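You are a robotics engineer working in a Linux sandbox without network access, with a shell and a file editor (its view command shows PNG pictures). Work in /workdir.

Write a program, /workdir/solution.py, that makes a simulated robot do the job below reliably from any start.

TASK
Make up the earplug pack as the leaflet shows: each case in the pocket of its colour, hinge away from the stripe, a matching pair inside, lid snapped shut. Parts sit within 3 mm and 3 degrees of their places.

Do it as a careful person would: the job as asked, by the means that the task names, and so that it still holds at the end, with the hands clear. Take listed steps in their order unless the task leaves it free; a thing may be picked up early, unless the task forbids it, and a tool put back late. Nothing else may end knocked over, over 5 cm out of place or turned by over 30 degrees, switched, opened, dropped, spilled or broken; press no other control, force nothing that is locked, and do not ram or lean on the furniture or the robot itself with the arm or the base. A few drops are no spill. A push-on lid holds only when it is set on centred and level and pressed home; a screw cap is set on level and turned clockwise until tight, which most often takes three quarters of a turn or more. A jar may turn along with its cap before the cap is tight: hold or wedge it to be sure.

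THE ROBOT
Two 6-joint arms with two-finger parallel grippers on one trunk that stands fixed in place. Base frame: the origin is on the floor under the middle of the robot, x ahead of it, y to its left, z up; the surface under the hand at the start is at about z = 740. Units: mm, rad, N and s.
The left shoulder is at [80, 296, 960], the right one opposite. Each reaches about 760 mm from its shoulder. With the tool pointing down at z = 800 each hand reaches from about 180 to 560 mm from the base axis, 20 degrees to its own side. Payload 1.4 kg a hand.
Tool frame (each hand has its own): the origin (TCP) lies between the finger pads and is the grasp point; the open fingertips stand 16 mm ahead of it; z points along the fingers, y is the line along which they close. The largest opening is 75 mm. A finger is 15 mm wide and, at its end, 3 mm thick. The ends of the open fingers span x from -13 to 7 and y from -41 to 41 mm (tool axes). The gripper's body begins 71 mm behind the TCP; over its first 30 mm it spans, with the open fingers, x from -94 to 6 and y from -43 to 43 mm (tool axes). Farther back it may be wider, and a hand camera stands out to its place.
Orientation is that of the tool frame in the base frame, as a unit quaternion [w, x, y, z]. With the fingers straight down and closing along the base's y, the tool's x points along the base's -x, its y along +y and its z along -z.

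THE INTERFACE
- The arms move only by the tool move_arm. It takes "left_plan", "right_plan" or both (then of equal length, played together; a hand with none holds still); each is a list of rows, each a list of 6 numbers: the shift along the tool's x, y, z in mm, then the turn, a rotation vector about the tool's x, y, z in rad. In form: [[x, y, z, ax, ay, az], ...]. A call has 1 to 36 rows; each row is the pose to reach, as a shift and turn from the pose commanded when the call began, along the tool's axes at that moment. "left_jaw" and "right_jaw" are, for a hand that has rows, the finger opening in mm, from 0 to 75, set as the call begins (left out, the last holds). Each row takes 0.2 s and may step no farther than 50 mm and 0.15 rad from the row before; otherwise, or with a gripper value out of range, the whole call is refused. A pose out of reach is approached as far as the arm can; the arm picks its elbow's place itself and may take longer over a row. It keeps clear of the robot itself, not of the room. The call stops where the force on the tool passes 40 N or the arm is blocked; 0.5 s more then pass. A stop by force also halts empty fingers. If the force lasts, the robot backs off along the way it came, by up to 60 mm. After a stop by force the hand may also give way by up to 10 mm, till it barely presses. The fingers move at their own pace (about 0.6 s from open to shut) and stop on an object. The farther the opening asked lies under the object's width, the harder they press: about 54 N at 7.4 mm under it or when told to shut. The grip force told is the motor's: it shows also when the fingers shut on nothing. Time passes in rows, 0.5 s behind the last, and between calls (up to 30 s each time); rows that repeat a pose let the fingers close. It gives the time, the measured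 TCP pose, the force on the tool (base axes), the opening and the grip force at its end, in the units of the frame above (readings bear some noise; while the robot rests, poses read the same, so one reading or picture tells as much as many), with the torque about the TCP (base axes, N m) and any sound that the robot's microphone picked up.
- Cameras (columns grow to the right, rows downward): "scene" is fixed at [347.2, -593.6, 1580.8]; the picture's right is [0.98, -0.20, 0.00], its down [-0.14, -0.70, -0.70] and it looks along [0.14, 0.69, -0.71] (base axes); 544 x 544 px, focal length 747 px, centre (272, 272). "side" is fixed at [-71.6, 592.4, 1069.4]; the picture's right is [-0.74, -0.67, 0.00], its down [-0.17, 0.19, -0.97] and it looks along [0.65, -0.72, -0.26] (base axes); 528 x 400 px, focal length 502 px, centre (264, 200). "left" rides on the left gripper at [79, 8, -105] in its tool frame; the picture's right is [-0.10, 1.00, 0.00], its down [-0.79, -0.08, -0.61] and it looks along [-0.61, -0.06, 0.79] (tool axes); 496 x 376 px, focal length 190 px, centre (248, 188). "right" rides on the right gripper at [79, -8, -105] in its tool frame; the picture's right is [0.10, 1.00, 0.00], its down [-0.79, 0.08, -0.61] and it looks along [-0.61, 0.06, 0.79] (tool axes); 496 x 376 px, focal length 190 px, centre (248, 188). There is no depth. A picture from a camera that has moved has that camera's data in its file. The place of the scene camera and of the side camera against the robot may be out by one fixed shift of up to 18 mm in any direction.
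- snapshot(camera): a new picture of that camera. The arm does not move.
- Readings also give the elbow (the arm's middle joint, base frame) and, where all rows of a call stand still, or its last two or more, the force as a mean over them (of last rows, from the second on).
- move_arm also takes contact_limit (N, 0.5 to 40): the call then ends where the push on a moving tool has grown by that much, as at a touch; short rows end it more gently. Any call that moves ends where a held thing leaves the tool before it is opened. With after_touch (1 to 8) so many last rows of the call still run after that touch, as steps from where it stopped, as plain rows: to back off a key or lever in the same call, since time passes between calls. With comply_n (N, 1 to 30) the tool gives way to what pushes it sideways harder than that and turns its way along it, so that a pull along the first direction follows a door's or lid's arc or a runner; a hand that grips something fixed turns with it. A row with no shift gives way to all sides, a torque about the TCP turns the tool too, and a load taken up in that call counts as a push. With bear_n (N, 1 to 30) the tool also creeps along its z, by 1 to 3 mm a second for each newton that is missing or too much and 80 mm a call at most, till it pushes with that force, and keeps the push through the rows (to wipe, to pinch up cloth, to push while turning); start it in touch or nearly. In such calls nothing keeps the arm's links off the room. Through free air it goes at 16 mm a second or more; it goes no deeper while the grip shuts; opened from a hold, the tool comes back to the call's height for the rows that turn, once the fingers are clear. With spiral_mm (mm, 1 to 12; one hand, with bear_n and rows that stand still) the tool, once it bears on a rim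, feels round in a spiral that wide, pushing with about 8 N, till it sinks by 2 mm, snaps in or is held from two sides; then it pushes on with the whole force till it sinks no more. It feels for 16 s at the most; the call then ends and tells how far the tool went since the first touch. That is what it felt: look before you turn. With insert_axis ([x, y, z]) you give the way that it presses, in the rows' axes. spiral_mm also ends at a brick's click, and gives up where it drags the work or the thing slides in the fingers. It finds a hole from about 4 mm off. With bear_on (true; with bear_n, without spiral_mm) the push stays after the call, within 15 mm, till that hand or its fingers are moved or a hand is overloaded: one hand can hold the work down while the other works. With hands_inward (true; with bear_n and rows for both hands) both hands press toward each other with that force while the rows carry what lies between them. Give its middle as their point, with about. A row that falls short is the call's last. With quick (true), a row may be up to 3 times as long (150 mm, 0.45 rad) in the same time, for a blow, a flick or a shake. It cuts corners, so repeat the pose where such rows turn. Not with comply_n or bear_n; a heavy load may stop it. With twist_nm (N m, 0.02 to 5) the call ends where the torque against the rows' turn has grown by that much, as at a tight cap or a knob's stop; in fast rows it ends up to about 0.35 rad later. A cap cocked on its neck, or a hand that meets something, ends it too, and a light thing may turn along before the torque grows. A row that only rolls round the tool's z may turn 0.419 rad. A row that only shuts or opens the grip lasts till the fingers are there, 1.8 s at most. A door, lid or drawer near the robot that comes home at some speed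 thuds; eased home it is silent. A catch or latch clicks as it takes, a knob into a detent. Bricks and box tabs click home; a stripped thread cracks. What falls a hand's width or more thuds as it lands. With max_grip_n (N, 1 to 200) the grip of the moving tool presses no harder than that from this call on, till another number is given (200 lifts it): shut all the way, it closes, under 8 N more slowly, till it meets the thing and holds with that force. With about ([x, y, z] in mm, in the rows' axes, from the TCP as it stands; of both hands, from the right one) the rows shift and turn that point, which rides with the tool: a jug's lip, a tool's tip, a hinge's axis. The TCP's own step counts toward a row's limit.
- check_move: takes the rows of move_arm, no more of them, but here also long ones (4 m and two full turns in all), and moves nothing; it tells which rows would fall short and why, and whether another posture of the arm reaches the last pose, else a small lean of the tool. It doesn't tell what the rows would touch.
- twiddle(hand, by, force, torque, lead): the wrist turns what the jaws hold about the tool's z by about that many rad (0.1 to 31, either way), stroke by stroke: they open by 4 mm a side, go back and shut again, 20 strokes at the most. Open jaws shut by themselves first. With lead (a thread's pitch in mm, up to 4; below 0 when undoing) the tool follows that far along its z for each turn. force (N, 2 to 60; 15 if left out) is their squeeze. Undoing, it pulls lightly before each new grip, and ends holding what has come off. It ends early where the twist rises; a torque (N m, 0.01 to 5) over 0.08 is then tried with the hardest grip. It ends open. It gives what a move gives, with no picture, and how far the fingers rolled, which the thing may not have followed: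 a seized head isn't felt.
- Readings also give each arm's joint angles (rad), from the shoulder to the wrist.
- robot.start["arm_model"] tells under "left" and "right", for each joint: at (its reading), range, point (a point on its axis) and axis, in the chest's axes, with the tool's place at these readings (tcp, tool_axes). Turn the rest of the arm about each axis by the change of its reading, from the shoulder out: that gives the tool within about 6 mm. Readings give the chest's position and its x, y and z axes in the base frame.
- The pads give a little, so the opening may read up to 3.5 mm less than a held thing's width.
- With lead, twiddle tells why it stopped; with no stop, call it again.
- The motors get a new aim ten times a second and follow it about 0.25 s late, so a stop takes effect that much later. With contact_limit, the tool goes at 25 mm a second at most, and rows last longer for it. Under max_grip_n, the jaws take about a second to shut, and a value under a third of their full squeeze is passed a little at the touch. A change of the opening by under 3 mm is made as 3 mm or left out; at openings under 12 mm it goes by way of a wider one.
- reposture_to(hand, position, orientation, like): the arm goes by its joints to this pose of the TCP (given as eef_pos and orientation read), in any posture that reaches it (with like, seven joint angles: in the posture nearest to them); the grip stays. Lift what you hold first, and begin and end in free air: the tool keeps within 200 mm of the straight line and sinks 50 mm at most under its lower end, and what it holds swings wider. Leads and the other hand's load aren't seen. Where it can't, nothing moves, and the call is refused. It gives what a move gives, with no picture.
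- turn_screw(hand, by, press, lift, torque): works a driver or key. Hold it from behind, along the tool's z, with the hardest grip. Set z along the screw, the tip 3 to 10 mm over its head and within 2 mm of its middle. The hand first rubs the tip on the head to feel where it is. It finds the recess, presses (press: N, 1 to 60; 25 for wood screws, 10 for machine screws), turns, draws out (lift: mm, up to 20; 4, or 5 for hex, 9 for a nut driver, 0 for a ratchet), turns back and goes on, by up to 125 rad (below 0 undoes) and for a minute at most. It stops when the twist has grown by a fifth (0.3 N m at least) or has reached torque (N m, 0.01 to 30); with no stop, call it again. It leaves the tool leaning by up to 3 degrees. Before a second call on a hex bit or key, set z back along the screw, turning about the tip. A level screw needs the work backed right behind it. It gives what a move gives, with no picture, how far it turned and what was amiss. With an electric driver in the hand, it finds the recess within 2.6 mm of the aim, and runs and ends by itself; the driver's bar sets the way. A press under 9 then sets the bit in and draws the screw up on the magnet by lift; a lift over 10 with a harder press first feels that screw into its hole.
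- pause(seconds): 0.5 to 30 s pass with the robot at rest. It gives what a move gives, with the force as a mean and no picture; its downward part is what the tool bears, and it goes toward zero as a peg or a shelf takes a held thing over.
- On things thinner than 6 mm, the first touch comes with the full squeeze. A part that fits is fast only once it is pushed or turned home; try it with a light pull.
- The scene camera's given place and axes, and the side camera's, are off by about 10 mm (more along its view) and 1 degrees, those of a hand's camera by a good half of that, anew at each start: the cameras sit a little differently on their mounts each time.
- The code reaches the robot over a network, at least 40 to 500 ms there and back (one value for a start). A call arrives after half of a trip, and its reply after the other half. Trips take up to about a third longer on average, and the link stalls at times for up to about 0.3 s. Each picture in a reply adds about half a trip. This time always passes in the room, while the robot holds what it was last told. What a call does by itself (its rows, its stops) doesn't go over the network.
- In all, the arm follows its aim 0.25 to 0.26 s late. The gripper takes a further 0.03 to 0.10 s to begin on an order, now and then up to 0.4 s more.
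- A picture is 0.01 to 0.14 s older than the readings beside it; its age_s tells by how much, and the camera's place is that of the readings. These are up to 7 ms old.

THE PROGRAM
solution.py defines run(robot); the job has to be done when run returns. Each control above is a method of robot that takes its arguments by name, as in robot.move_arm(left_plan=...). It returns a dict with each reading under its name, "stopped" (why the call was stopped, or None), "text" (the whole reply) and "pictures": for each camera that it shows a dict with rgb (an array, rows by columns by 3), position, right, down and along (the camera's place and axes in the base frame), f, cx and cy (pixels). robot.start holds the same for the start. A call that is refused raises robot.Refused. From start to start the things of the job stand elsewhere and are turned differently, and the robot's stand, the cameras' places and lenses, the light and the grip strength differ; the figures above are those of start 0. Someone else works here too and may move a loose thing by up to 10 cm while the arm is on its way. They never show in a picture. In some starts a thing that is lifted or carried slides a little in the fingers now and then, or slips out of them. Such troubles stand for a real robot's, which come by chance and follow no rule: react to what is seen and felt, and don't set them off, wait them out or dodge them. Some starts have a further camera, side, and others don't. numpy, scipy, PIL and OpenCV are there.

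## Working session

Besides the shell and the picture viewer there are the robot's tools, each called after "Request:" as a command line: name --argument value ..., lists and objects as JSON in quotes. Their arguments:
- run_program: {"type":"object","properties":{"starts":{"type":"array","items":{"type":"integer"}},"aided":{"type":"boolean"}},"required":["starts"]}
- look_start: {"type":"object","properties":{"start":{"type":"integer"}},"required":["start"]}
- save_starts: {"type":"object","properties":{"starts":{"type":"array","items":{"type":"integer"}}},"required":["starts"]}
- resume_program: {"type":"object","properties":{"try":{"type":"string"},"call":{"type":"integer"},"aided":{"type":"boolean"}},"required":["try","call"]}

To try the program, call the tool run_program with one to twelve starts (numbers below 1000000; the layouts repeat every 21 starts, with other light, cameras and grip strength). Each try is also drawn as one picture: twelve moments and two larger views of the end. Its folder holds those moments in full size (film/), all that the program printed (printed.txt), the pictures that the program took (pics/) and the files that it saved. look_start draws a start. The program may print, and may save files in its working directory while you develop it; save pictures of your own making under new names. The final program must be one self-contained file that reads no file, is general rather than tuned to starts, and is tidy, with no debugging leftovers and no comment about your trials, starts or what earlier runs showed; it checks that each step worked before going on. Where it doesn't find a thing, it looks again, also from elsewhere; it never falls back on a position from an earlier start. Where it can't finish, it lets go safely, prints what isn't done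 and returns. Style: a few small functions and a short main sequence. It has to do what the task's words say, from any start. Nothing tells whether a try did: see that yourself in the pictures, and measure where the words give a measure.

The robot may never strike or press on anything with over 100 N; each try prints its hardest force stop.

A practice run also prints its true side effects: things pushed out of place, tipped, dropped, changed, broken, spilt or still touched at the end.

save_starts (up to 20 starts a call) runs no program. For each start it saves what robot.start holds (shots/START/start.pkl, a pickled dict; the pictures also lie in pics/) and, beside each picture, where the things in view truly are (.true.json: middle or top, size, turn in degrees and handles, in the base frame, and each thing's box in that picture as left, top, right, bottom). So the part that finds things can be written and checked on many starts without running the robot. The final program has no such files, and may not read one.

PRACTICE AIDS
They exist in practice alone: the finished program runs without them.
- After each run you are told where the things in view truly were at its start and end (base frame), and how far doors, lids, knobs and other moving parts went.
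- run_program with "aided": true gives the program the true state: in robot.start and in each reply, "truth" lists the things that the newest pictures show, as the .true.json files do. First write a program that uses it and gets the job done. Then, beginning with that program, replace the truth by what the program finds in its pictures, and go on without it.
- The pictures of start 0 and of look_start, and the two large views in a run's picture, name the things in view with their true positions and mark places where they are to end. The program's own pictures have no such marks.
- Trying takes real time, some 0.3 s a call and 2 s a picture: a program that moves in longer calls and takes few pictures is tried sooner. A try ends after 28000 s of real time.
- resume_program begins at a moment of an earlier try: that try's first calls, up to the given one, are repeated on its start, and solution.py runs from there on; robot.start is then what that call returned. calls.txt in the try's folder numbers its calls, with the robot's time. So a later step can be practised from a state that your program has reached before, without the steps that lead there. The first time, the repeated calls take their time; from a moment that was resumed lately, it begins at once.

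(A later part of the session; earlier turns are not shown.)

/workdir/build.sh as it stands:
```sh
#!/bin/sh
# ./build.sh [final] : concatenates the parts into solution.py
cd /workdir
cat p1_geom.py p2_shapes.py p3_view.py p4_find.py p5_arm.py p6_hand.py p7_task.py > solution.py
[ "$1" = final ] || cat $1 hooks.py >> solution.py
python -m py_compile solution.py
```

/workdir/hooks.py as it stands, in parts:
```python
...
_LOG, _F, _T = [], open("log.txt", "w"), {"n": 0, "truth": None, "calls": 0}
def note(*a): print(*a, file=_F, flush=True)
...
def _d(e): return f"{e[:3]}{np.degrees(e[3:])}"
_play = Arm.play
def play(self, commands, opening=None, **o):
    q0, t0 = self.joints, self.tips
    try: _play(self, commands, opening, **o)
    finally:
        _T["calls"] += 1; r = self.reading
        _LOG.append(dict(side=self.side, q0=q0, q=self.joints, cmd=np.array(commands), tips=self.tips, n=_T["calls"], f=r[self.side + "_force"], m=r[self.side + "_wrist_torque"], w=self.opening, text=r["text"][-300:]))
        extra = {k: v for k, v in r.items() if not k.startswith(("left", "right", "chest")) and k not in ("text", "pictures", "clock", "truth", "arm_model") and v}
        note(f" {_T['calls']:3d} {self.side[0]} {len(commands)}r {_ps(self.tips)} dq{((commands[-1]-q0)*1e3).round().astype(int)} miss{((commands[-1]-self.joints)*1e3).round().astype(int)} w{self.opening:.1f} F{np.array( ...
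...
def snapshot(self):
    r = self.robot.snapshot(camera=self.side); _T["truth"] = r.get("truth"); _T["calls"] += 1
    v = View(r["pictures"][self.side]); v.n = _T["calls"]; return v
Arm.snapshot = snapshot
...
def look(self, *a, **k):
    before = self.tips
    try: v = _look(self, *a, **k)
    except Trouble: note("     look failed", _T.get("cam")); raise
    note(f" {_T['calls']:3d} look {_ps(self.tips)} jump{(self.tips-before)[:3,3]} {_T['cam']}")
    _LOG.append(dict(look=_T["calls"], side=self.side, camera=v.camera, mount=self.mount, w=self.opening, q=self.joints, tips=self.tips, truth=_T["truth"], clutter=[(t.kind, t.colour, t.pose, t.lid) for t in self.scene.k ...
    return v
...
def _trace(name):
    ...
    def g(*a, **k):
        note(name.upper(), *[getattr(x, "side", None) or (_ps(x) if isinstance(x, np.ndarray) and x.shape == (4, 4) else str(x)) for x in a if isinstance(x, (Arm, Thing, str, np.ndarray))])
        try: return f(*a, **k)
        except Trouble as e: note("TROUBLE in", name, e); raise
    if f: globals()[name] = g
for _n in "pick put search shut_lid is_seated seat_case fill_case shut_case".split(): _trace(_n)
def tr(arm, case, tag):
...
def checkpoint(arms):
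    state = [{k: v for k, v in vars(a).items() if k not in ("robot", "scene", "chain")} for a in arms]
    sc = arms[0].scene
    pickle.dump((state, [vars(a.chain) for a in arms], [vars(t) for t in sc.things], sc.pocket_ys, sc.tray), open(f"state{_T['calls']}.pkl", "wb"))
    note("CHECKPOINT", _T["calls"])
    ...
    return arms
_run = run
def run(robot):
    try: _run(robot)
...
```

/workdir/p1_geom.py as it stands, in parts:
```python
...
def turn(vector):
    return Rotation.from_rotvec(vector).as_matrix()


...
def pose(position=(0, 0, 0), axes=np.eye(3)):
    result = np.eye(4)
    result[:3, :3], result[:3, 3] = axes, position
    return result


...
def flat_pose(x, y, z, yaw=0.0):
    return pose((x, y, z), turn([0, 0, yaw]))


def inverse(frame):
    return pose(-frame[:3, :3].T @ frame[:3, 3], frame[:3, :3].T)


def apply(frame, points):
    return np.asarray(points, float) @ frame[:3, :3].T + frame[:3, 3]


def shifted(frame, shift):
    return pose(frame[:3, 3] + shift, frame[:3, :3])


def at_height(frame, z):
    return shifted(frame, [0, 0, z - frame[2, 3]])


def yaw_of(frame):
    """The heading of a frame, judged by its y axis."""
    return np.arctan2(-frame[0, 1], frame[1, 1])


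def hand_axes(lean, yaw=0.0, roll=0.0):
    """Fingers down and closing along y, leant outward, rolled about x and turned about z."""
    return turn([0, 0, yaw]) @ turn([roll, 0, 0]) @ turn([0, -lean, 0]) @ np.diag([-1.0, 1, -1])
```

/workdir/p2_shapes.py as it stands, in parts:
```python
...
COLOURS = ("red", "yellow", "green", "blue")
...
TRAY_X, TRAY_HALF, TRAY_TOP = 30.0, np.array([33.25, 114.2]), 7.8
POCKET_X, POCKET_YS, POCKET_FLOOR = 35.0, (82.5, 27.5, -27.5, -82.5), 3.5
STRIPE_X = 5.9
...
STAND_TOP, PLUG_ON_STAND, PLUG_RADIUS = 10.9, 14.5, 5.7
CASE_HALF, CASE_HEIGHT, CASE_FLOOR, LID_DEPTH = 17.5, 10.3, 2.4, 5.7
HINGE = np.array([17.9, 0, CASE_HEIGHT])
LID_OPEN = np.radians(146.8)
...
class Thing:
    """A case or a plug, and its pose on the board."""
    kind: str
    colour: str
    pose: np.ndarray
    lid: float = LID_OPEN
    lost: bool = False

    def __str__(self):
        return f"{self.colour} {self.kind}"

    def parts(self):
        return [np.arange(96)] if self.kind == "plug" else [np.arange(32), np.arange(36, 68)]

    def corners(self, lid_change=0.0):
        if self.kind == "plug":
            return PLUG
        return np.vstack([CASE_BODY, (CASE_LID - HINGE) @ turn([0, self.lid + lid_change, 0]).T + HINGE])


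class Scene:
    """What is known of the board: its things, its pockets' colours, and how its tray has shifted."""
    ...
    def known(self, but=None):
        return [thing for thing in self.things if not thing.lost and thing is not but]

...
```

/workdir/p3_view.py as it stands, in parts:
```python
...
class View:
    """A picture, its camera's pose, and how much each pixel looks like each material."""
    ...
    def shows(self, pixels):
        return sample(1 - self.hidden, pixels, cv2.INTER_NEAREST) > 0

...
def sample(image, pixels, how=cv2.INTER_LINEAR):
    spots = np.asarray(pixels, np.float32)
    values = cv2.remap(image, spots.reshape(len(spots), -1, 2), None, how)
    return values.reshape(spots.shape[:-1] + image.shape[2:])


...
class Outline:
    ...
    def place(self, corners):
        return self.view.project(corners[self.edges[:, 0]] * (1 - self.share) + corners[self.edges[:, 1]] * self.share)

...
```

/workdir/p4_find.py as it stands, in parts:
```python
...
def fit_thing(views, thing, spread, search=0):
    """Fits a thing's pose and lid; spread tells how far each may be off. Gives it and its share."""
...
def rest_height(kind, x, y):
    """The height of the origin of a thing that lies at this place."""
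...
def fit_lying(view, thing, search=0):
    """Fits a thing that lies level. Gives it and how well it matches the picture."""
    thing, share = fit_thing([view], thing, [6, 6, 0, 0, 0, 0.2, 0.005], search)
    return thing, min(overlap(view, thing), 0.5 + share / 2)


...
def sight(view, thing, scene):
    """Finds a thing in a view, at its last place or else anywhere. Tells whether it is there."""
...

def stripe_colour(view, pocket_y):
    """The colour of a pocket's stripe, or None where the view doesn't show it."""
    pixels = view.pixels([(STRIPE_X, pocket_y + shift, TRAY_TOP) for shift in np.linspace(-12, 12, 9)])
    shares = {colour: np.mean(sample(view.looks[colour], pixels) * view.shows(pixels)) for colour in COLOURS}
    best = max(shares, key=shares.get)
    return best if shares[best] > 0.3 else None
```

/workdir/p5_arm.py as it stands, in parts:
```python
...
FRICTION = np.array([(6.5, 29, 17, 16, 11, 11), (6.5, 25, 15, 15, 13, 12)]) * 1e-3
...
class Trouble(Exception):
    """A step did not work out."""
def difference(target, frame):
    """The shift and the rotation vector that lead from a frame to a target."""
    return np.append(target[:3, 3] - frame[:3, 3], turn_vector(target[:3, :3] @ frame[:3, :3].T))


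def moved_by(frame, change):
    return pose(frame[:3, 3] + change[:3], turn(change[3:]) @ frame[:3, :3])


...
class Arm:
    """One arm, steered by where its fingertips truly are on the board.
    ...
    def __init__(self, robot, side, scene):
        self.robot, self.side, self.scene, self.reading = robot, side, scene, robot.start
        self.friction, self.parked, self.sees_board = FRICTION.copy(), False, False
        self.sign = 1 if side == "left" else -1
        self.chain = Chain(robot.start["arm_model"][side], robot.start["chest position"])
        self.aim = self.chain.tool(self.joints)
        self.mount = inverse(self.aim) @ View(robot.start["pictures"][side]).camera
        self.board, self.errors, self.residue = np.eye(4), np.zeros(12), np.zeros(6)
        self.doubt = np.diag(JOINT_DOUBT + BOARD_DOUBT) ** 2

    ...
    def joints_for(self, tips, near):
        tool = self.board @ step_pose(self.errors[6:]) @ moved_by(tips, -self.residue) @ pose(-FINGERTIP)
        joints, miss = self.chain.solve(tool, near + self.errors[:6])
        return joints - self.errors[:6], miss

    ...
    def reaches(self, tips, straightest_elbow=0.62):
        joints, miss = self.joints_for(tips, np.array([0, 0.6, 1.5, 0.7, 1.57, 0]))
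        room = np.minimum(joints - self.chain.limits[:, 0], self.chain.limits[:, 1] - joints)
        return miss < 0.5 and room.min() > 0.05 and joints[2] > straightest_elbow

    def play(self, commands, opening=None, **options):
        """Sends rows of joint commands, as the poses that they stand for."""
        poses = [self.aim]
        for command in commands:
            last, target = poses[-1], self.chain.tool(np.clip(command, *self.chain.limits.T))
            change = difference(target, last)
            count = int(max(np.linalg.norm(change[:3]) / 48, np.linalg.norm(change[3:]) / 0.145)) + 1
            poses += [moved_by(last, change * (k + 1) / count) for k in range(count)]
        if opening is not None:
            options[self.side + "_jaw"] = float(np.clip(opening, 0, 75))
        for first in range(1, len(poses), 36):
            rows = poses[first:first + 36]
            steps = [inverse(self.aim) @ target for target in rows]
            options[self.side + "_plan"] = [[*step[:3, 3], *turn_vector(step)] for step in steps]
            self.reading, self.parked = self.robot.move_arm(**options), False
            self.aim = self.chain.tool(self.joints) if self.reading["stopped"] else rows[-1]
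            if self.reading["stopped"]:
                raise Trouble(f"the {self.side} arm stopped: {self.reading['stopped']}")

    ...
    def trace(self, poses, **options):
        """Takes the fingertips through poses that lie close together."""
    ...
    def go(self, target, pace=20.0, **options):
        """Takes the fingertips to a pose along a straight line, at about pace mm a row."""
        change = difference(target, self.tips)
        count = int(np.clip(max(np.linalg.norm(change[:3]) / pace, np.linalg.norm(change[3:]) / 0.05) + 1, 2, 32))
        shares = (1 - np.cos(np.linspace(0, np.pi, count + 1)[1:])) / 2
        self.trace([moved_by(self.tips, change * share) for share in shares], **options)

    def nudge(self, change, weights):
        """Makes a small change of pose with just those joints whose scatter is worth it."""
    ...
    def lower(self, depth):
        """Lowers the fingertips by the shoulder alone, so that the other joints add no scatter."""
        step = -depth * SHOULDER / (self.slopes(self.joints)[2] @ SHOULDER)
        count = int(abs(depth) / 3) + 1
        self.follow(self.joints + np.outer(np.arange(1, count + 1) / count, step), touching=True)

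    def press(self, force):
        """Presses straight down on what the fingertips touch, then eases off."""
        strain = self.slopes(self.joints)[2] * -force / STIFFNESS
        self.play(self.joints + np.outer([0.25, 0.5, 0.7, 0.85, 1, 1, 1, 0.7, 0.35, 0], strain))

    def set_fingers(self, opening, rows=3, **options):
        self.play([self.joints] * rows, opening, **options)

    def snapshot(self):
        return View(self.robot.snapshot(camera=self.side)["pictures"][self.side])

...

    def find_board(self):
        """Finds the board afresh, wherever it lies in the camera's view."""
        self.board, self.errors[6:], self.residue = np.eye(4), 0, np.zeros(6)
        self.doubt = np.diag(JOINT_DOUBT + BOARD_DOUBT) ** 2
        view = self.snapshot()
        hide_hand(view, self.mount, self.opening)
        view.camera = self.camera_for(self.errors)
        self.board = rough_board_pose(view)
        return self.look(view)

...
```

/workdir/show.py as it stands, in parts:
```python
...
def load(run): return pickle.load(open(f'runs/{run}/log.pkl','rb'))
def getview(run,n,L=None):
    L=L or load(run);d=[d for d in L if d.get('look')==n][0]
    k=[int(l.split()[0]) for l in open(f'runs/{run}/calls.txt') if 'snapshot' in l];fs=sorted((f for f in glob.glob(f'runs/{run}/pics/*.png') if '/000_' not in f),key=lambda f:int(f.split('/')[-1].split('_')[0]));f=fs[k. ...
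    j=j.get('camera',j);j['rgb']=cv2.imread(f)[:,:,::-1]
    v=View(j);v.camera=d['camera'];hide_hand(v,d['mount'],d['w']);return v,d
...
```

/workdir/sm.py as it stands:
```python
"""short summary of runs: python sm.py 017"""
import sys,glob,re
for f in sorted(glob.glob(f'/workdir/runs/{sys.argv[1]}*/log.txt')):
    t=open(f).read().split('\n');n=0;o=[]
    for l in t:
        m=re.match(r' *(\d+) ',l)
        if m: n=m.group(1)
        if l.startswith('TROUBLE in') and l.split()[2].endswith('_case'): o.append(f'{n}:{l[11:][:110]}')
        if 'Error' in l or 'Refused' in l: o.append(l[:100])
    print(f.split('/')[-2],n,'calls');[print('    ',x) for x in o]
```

```bash
cd /workdir && mkdir -p old && cp p?_*.py hooks.py old/ && python - <<'E'
import re
def sub(f,a,b):
    t=open(f).read(); assert t.count(a)==1,(f,a,t.count(a)); open(f,'w').write(t.replace(a,b))
sub('p5_arm.py','''        return View(self.robot.snapshot(camera=self.side)["pictures"][self.side])''','''        self.note(self.robot.snapshot(camera=self.side))
        return View(self.reading["pictures"][self.side])''')
sub('p5_arm.py','''            self.reading, self.parked = self.robot.move_arm(**options), False
''','''            self.parked = False
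            self.note(self.robot.move_arm(**options))
''')
sub('p5_arm.py','''    def play(self, commands''','''    def note(self, reading):
        self.reading = reading
        self.clicks += "click" in str(reading.get("heard"))

    def play(self, commands''')
sub('p5_arm.py','''self.friction, self.parked, self.sees_board = FRICTION.copy(), False, False''','''self.friction, self.parked, self.sees_board, self.clicks = FRICTION.copy(), False, False, 0''')
sub('p2_shapes.py','''    lost: bool = False
''','''    lost: bool = False
    placed: bool = False
''')
open('p4_find.py','a').write('''

def plugs_in(view, pocket):
    """How far to the left of a case's middle each plug in it lies, told by the plug's dark grooves."""
    ys = np.arange(-15, 15.1, 0.5)
    spots = np.stack(np.meshgrid(np.arange(-9, 14, 0.5), ys, [CASE_FLOOR + 1.5 * PLUG_RADIUS], indexing="ij"), axis=-1)
    light = np.log(sample(view.rgb.max(axis=2), view.pixels(apply(pocket, spots[:, :, 0]))) + 3)
    grooves = cv2.morphologyEx(cv2.GaussianBlur(light, (0, 0), 1), cv2.MORPH_BLACKHAT, np.ones((11, 1)))
    score = np.convolve(grooves.mean(axis=0), np.ones(15) / 15, "same") * (np.abs(ys) < 12)
    least, found = max(0.045, score.max() / 2.5), []
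    while score.max() > least:
        found.append(ys[np.argmax(score)])
        score[np.abs(ys - found[-1]) < 10] = 0
    return found
''')
E
cat > p6_hand.py <<'E'


# ---------------------------------------------------------------- picking, placing and shutting

TRAVEL = 42.0  # the fingertips' height on the way
HOVER = 10.0  # how far above its place a thing is lined up
LID_REACH = 37.7  # from a hinge to the fingers that touch the free edge of its lid


@dataclass
class Handling:
    """How a kind of thing is gripped and set down."""
    point: tuple  # where on it the fingertips go
    leeway: tuple  # how far from there they may be
    least_match: float  # how well it still shows between the fingers
    ready: float  # the opening on the way down to it
    width: float  # the opening that the fingers read on it
    squeeze: float
    release: float  # the opening that lets it go
    fit: tuple  # how far from over its place it may be when it is lowered
    lowest: float  # the least height of the fingertips there
    sink: float  # how far it is steered beyond its place
    gaps: tuple  # how far above its place it may be let go, after one stroke and after two


HANDLING = {"case": Handling((-3, 0, 5.9), (2.5, 1.2, 0.9), 0.4, 47, 34.3, 15, 44, (1.0, 0.7, 3), 0, 2, (1.5, 1.5)),
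            "plug": Handling((-8.5, 0, -0.8), (1.8, 1.2, 0.8), 0.08, 21, 10.7, 10, 14, (1.4, 0.8, 3), 16.2, 0, (0.9, 3))}


def weights_for(leeway, swing=np.zeros(6)):
    """Weighs a change of pose by its leeway, as it will stand after a swing has undone its height."""
    shear = np.eye(6) - np.outer(swing * [1, 1, 0, 1, 1, 1], np.eye(6)[2])
    return shear / np.array([*leeway, *np.radians([2.5, 3, 1.5])])[:, None]


def rise(arm, height=TRAVEL):
    if arm.tips[2, 3] < height - 8:
        arm.go(at_height(arm.tips, height), pace=10)


def travel(arm, target, height=TRAVEL, **options):
    """Rises, then goes over to a pose above the target."""
    rise(arm)
    arm.go(at_height(target, height), **options)


def settle(arm, aim, weights):
    """Corrects the hand until it is where aim(), which looks anew each time, wants it."""
    for tries in range(10):
        change = difference(aim(), arm.tips)
        if np.abs(weights @ change).max() < 1 + 0.1 * tries:
            return
        arm.nudge(change, weights)
    raise Trouble(f"the {arm.side} hand doesn't get to its place")


def holds(arm, thing):
    return abs(arm.opening - HANDLING[thing.kind].width) < 2.5


def pick(arm, thing, grip):
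    """Grips a thing. Gives its pose in the fingertips' frame."""
    how = HANDLING[thing.kind]

    def aim():
        seen, match = fit_lying(arm.look(), thing)
        if match < how.least_match:
            raise Trouble(f"the {thing} isn't where it was")
        if thing.kind == "case":
            thing.pose = seen.pose
        return thing.pose @ grip

    travel(arm, thing.pose @ grip, opening=how.ready)
    before = thing.pose
    if not sight(arm.look(), thing, arm.scene):
        raise Trouble(f"the {thing} isn't where it was")
    change = difference(thing.pose, before)
    if np.linalg.norm(change[:3]) > 6 or abs(change[5]) > 0.3:
        raise Trouble(f"the {thing} has moved")
    arm.go(shifted(thing.pose @ grip, [0, 0, 1]), pace=8)
    settle(arm, aim, weights_for(how.leeway))
    offset = inverse(thing.pose) @ arm.tips
    flip = turn([0, 0, yaw_of(grip)])
    fingers = flip.T @ offset[:3, 2]
    arm.set_fingers(0, rows=6, max_grip_n=how.squeeze)
    if not holds(arm, thing):
        arm.set_fingers(how.ready)
        raise Trouble(f"the fingers missed the {thing}")
    return inverse(pose(offset[:3, 3] * [1, 0, 1], flip @ hand_axes(np.arctan2(fingers[0], -fingers[2]))))


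def held_pose(arm, thing, gripped):
    """Looks how a thing lies in the fingers, in case that it has slid since it was gripped."""
    thing.pose = arm.tips @ gripped
    view = arm.look()
    if not holds(arm, thing):
        raise Trouble(f"the {thing} has slipped out")
    thing.pose = arm.tips @ gripped
    if thing.kind == "case" or thing.pose[0, 3] < -30:
        thing.pose = fit_thing([view], thing, [0.15, 0.3, 1.0, 0.003, 0.02, 0.02, 0.005])[0].pose
    return inverse(arm.tips) @ thing.pose


def let_go(arm, thing, place):
    arm.set_fingers(HANDLING[thing.kind].release)
    thing.pose = place
    arm.lower(-8)
    rise(arm)


def set_down(arm, thing, held, place):
    """Sets a held thing down on the bare board."""
    travel(arm, place @ inverse(held))
    arm.go(shifted(place @ inverse(held), [0, 0, 3]), pace=8)
    arm.lower((arm.tips @ held - place)[2, 3])
    let_go(arm, thing, place)


def put(arm, thing, held, goal):
    """Fits a held thing into its place, goal()."""
    how = HANDLING[thing.kind]

    def aim(height, held_now):
        target = goal() @ inverse(held_now)
        target = at_height(target, max(target[2, 3], how.lowest))
        return shifted(moved_by(target, swing * (height - 2)), [0, 0, 2]) if height else target

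    swing = arm.swing(arm.joints_for(goal() @ inverse(held), arm.joints)[0])
    if thing.kind == "plug":
        travel(arm, shifted(aim(0, held), [-45 - aim(0, held)[0, 3], 0, 0]))
        held = held_pose(arm, thing, held)
    travel(arm, aim(HOVER, held))
    for _ in range(4):
        arm.go(aim(HOVER, held_pose(arm, thing, held)), pace=8)
        settle(arm, lambda: aim(HOVER, held_pose(arm, thing, held)), weights_for(how.fit, swing))
        gap = arm.tips[2, 3] - aim(0, inverse(arm.tips) @ thing.pose)[2, 3]
        for allowed in how.gaps:
            arm.lower(gap + how.sink)
            gap = -difference(aim(0, held_pose(arm, thing, held)), arm.tips)[2]
            if gap < allowed:
                return let_go(arm, thing, goal())
    raise Trouble(f"the {thing} doesn't go down into its place")


def lid_path(case, lean):
    """Poses for the fingers, whose near edges push a lid's free edge up and towards its hinge.

    Pushed so, the case stays down in its pocket. Once the lid lies along the fingers, their tips
    carry it on round until it is flat."""
    angles = np.r_[np.radians([6, 12, 18, 24, 30]), np.linspace(np.radians(37), lean + np.radians(81), 14)]
    radii = LID_REACH + np.r_[9, 7, 4.5, 2, -0.5, np.full(14, -3.5)]
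    tips = radii * np.exp(1j * angles) + 10 * np.exp(1j * (lean - np.pi / 2))
    tips = np.append(tips, abs(tips[-1]) * np.exp(1j * np.linspace(np.angle(tips[-1]), np.radians(162), 8)[1:]))
    return [case.pose @ pose(HINGE + (tip.real - 2, 0, tip.imag), hand_axes(lean)) for tip in tips]


def shut_lid(arm, case):
    """Swings a lid over and, without letting it spring back, presses it home till it clicks."""
    paths = (lid_path(case, lean) for lean in np.radians([30, 35, 40, 45]))
    path = next((path for path in paths if arm.reaches(path[0], 0.55)), None)
    if not path:
        raise Trouble(f"the {arm.side} arm doesn't reach the lid of the {case}")

    def aim():
        arm.look()
        return path[0]

    rise(arm, TRAVEL + 15)
    travel(arm, path[0], height=TRAVEL + 10, opening=14)
    arm.go(aim(), pace=8)
    settle(arm, aim, weights_for((2, 2, 2)))
    clicks = arm.clicks
    arm.trace(path[1:], touching=True)
    for force in (7, 11, 16, 22):
        if arm.clicks == clicks and arm.tips[2, 3] > 19:
            arm.press(force)
    arm.lower(-8)
    arm.go(shifted(arm.tips, [-8, 0, 28]), pace=8)
E
cat > p7_task.py <<'E'


# ---------------------------------------------------------------- the job

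PLUG_SLOT = 7.2  # from the middle of a case to each of its plugs
NOSE_DOWN = np.radians(12)  # a plug goes in tip first, so that it hardly falls when it is let go
LOOKOUTS = [(x, y) for x in (-35, -130) for y in (210, 70, -70, -210)]
RESTING_PLACES = [(-55, 0), (-38, 90), (-38, -90), (-38, 170), (-38, -170)]


def park(arm):
    if not arm.parked:
        rise(arm)
        arm.go(inverse(arm.board) @ pose((340, 330 * arm.sign, 930), hand_axes(np.radians(10))), pace=25)
        arm.parked = True


def overview(arm, y=130, **options):
    arm.go(inverse(arm.board) @ pose((470, y * arm.sign, 890), hand_axes(np.radians(12))), **options)


def take_turn(arms, arm):
    """Clears the other arm away, and makes sure that this one knows where the board is."""
    for other in arms:
        if other is not arm:
            park(other)
    for y in (130, 210, 50):
        if not arm.sees_board:
            rise(arm)
            overview(arm, y, opening=45)
            with suppress(Trouble):
                arm.find_mount()
                arm.find_board()
    if not arm.sees_board:
        raise Trouble("the board isn't to be seen")
    return arm


def nearest_arm(arms, place):
    return max(arms, key=lambda arm: arm.sign * apply(arm.board, place)[1])


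def view_from(arms, place):
    """Looks with the fingertips at a place: by the arm that is out if it can, as steeply as it can."""
    nearest = nearest_arm(arms, place)
    for arm, lean in product(sorted(arms, key=lambda arm: (arm.parked, arm is not nearest)), (12, 20, 28, 35)):
        target = pose(place, hand_axes(np.radians(lean)))
        if arm.reaches(target):
            travel(take_turn(arms, arm), target, place[2], opening=14)
            return arm.look()
    raise Trouble("no arm can look from there")


def survey(arms, arm):
    """Has an arm look over its half of the board."""
    travel(take_turn(arms, arm), pose((-35, 140 * arm.sign, 0), hand_axes(np.radians(16))), 110)
    view = arm.look()
    arm.scene.pocket_ys.update(stripes_in(view))
    for thing in arm.scene.things:
        if thing.lost:
            sight(view, thing, arm.scene)


def search(arms, thing):
    """Looks for a lost thing from one place after another, beginning near where it last was."""
    for x, y in sorted(LOOKOUTS, key=lambda place: np.hypot(*(thing.pose[:2, 3] - place))):
        if sight(view_from(arms, (x, y, 100)), thing, arms[0].scene):
            return
    raise Trouble(f"the {thing} isn't to be seen")


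def find_pocket(arms, colour):
    for y in POCKET_YS:
        if colour not in arms[0].scene.pocket_ys:
            arms[0].scene.pocket_ys.update(stripes_in(view_from(arms, (-10, y, 70))))
    if colour not in arms[0].scene.pocket_ys:
        raise Trouble(f"the {colour} stripe isn't to be seen")


def resting_place(scene, thing):
    """A free place on the board where a thing can be set down and gripped anew."""
    def room(place):
        return min([45] + [np.hypot(*(apply(other.pose, other.corners())[:, :2] - place).T).min() for other in scene.known(but=thing)])

    x, y = max(RESTING_PLACES, key=room)
    return flat_pose(x, y, rest_height(thing.kind, x, y))


def plan(arms, thing, goal):
    """An arm and a grip for a thing, and a stop on the way if they can't bring it right to its goal."""
    stops = [resting_place(arms[0].scene, thing) @ flat_pose(0, 0, 0, yaw) for yaw in np.radians([0, 90, -90])]
    arms = sorted(arms, key=lambda arm: arm is not nearest_arm(arms, (thing.pose[:3, 3] + goal[:3, 3]) / 2))
    for stop, flip, elbow, lean, arm in product([None] + stops, (0, np.pi), (0.85, 0.62), (28, 33, 38, 43, 15, 5), arms):
        grip = pose(HANDLING[thing.kind].point, hand_axes(np.radians(lean), flip))
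        places = (goal if stop is None else stop, thing.pose)
        if all(arm.reaches(at_height(place @ grip, z), elbow) for place in places for z in (5, TRAVEL)):
            return arm, grip, stop
    raise Trouble(f"no arm reaches the {thing}")


def carry(arm, thing, grip, goal, stop):
    """Picks a thing and puts it at its goal or at a stop. If that fails, it is set down on the board."""
    held = pick(arm, thing, grip)
    try:
        if stop is None:
            put(arm, thing, held, goal)
        else:
            set_down(arm, thing, held, stop)
    except Trouble:
        thing.pose, thing.lost = arm.tips @ held, True
        if holds(arm, thing):
            set_down(arm, thing, held, resting_place(arm.scene, thing))
        raise


def bring(arms, thing, goal):
    """Brings a thing to goal(), by way of stops on the board where one grip can't do it."""
    for _ in range(4):
        if thing.lost:
            search(arms, thing)
        arm, grip, stop = plan(arms, thing, goal())
        carry(take_turn(arms, arm), thing, grip, goal, stop)
        if stop is None:
            return
    raise Trouble(f"the {thing} can't be turned to fit")


def inspect(arms, case):
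    """Looks from two sides whether a case sits in its pocket, and whether its lid is shut."""
    scene = arms[0].scene
    views = [view_from(arms, (10, scene.pocket_ys[case.colour] + aside, 55)) for aside in (45, -45)]
    pocket = scene.pocket(case.colour)
    fits = [fit_thing(views, replace(case, pose=pocket, lid=lid), [2, 2, 2, 0.05, 0.05, 0.05, 0.02]) for lid in (0, LID_OPEN)]
    seen, share = max(fits, key=lambda fitted: fitted[1])
    shut = seen.lid < 1
    limits = [3.5, 2.5, 3.5, 0.08, 0.11, 0.042 if shut else 0.07]
    case.placed = share > 0.6 and np.all(np.abs(difference(seen.pose, pocket)) < limits)
    case.pose, case.lid, case.lost = pocket, 0.0 if shut and case.placed else case.lid, not case.placed


def count_plugs(arms, colour):
    """Looks into a case, and notes the plugs that lie in it."""
    scene = arms[0].scene
    ys = plugs_in(view_from(arms, (50, scene.pocket_ys[colour], 55)), scene.pocket(colour))
    for number, plug in enumerate(scene.plugs[colour]):
        plug.lost, plug.placed = (plug.lost or plug.placed) and number >= len(ys), number < len(ys)
        if plug.placed:
            plug.pose = scene.pocket(colour) @ pose((0, ys[number], CASE_FLOOR + PLUG_RADIUS))


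def free_slot(scene, colour):
    """The pose in which the next plug goes into a case: on the side that the first one leaves free."""
    pocket, first = scene.pocket(colour), scene.plugs[colour][0]
    taken = (inverse(pocket) @ first.pose)[1, 3] if first.placed else -PLUG_SLOT
    y = -np.copysign(np.clip(2 * PLUG_SLOT - abs(taken), PLUG_SLOT, 9), taken)
    return pocket @ pose((0.5, y, CASE_FLOOR + PLUG_RADIUS + 2.6), turn([0, NOSE_DOWN, 0]))


def seat_case(arms, colour):
    scene = arms[0].scene
    case = scene.cases[colour]
    if not case.placed:
        find_pocket(arms, colour)
        bring(arms, case, lambda: scene.pocket(colour))
        inspect(arms, case)
        if case.placed and case.lid and scene.plugs[colour][0].placed:
            count_plugs(arms, colour)
    if not case.placed:
        raise Trouble(f"the {case} doesn't sit in its pocket")


def fill_case(arms, colour):
    scene = arms[0].scene
    seat_case(arms, colour)
    for plug in scene.plugs[colour]:
        if plug.lost:
            count_plugs(arms, colour)
        if not plug.placed:
            bring(arms, plug, lambda: free_slot(scene, colour))
            plug.lost = True
            count_plugs(arms, colour)
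        if not plug.placed:
            raise Trouble(f"a {plug} isn't in its case")


def shut_case(arms, colour):
    case = arms[0].scene.cases[colour]
    fill_case(arms, colour)
    if case.lid:
        case.pose = arms[0].scene.pocket(colour)
        try:
            shut_lid(take_turn(arms, nearest_arm(arms, case.pose[:3, 3])), case)
        finally:
            inspect(arms, case)
    if case.lid or not case.placed:
        raise Trouble(f"the {case} isn't shut in its pocket")


def confirm_case(arms, colour):
    inspect(arms, arms[0].scene.cases[colour])
    shut_case(arms, colour)


def attempt(step, arms, subject, tries=6):
    """Repeats a step until it has worked. Gives what was last amiss if it never does."""
    for _ in range(tries):
        try:
            return step(arms, subject)
        except (Trouble, arms[0].robot.Refused) as trouble:
            amiss = str(trouble)
    return amiss


def run(robot):
    scene = Scene()
    arms = [Arm(robot, "left", scene), Arm(robot, "right", scene)]
    for arm in arms:
        attempt(survey, arms, arm)
    amiss = {}
    for step, colour in product((seat_case, fill_case, shut_case, confirm_case), COLOURS):
        amiss[colour] = attempt(step, arms, colour, 2 if amiss.get(colour) else 6)
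    for arm in arms:
        attempt(lambda _, subject: park(subject), arms, arm)
    for colour in COLOURS:
        print(f"The {colour} case is not done: {amiss[colour]}." if amiss[colour] else f"The {colour} case is done.")
E
python - <<'E'
def sub(f,a,b):
    t=open(f).read(); assert t.count(a)==1,(f,a,t.count(a)); open(f,'w').write(t.replace(a,b))
t=open('/workdir/p4_find.py').read()
i=t.index('def stripe_colour');j=t.index('def plugs_in')
t=t[:i]+'''def stripes_in(view):
    """The pockets whose stripes a view shows, by colour."""
    found = {}
    for y, colour in product(POCKET_YS, COLOURS):
        pixels = view.pixels([(STRIPE_X, y + shift, TRAY_TOP) for shift in np.linspace(-12, 12, 9)])
        if np.mean(sample(view.looks[colour], pixels) * view.shows(pixels)) > 0.5:
            found[colour] = y
    return found


'''+t[j:]
open('/workdir/p4_find.py','w').write(t)
sub('/workdir/p5_arm.py','''    def find_board(self):''','''    def find_mount(self):
        """Finds the camera's place on the hand from the fingers, seen at two openings."""
        shots = [(self.snapshot(), self.opening)]
        self.set_fingers(75)
        mount, share = fit_mount(self.mount, shots + [(self.snapshot(), self.opening)])
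        if share < 0.4:
            raise Trouble(f"the {self.side} camera doesn't find the fingers")
        self.mount = mount

    def find_board(self):''')
sub('/workdir/hooks.py','''    r = self.robot.snapshot(camera=self.side); _T["truth"] = r.get("truth"); _T["calls"] += 1
''','''    q = self.joints; r = self.robot.snapshot(camera=self.side); _T["truth"] = r.get("truth"); _T["calls"] += 1; self.note(r)
    if np.abs(q - self.joints).max() > 0.004 or r.get("heard"): note("     late", (self.joints - q) * 1e3, r.get("heard"))
''')
sub('/workdir/hooks.py','"pick put search shut_lid is_seated seat_case fill_case shut_case"','"pick put set_down search shut_lid inspect survey seat_case fill_case shut_case confirm_case"')
sub('/workdir/hooks.py','''_run = run
''','''_fm = fit_mount
def fit_mount(*a):
    out = _fm(*a); note("  mount share", round(out[1], 2), _d(difference(out[0], a[0]))); return out
_pi = plugs_in
def plugs_in(*a):
    out = _pi(*a); note("  PLUGS", np.array(out)); return out
_at = attempt
def attempt(step, arms, subject, *a):
    out = _at(step, arms, subject, *a)
    if isinstance(subject, str):
        tr(arms[0], arms[0].scene.cases[subject], step.__name__); checkpoint(arms)
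    return out
_run = run
''')
sub('/workdir/hooks.py','''        except Trouble as e: note("TROUBLE in", name, e); raise''','''        except Trouble as e:
            if not hasattr(e, "told"): note("TROUBLE in", name, e); e.told = 1
            raise''')
sub('/workdir/sm.py',''' and l.split()[2].endswith('_case')''','')
E
./build.sh && python - <<'E'
import sys; sys.path.insert(0,'/workdir')
from show import *
import re
# offline check: lid open/shut hypotheses and stripes on run 021
for s in (1,4,3):
    run=f'021_start{s}';L=load(run);t=open(f'runs/{run}/log.txt').read()
    for m in re.finditer(r'IS_SEATED (\w+) case\n((?:.*\n){4,9}?)\s+\w+ case \(.*lid (\S+) sh',t):
        ns=[int(x) for x in re.findall(r'(\d+) look',m[2])][-2:];vs=[getview(run,n,L) for n in ns]
        e=[e for e in L if e.get('fit')==ns[-1]][0]
        print(s,m[1],m[3],[round(fit_thing([v for v,_ in vs],Thing('case',m[1],e['was'],lid),[2,2,2,.05,.05,.05,.02])[1],2) for lid in (0,LID_OPEN)],end=' | ')
    print(); print([stripes_in(getview(run,d['look'],L)[0]) for d in L if 'look' in d and abs(d['tips'][2,3]-110)<12][:2])
E
```

```text
1 red 146 [0.51, 0.76] | 1 yellow 147 [0.41, 0.88] | 1 green 146 [0.62, 0.75] | 1 blue 146 [0.52, 0.82] | 1 blue 0 [0.88, 0.22] | 1 green 0 [0.91, 0.25] | 1 yellow -0 [0.48, 0.87] | 1 red 0 [0.88, 0.34] | 
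[{'red': 82.5, 'yellow': 27.5, 'green': -27.5, 'blue': -82.5}, {'red': 82.5, 'yellow': 27.5, 'green': -27.5, 'blue': -82.5}]
4 red 146 [0.47, 0.83] | 4 yellow 147 [0.43, 0.9] | 4 green 146 [0.54, 0.75] | 4 blue 147 [0.44, 0.83] | 4 blue 0 [0.9, 0.26] | 4 green 0 [0.85, 0.14] | 4 yellow -0 [0.47, 0.85] | 4 red 0 [0.78, 0.25] | 
[{'red': 82.5, 'yellow': 27.5, 'green': -27.5, 'blue': -82.5}, {'red': 82.5, 'yellow': 27.5, 'green': -27.5, 'blue': -82.5}]
3 red 146 [0.51, 0.8] | 3 yellow 147 [0.51, 0.82] | 3 green 145 [0.45, 0.8] | 3 blue 145 [0.57, 0.84] | 3 blue 0 [0.81, 0.24] | 3 green -0 [0.85, 0.3] | 3 yellow 0 [0.92, 0.28] | 3 red 0 [0.86, 0.27] | 
[{'red': 82.5, 'yellow': 27.5, 'green': -27.5, 'blue': -82.5}, {'red': 82.5, 'yellow': 27.5, 'green': -27.5, 'blue': -82.5}]
```

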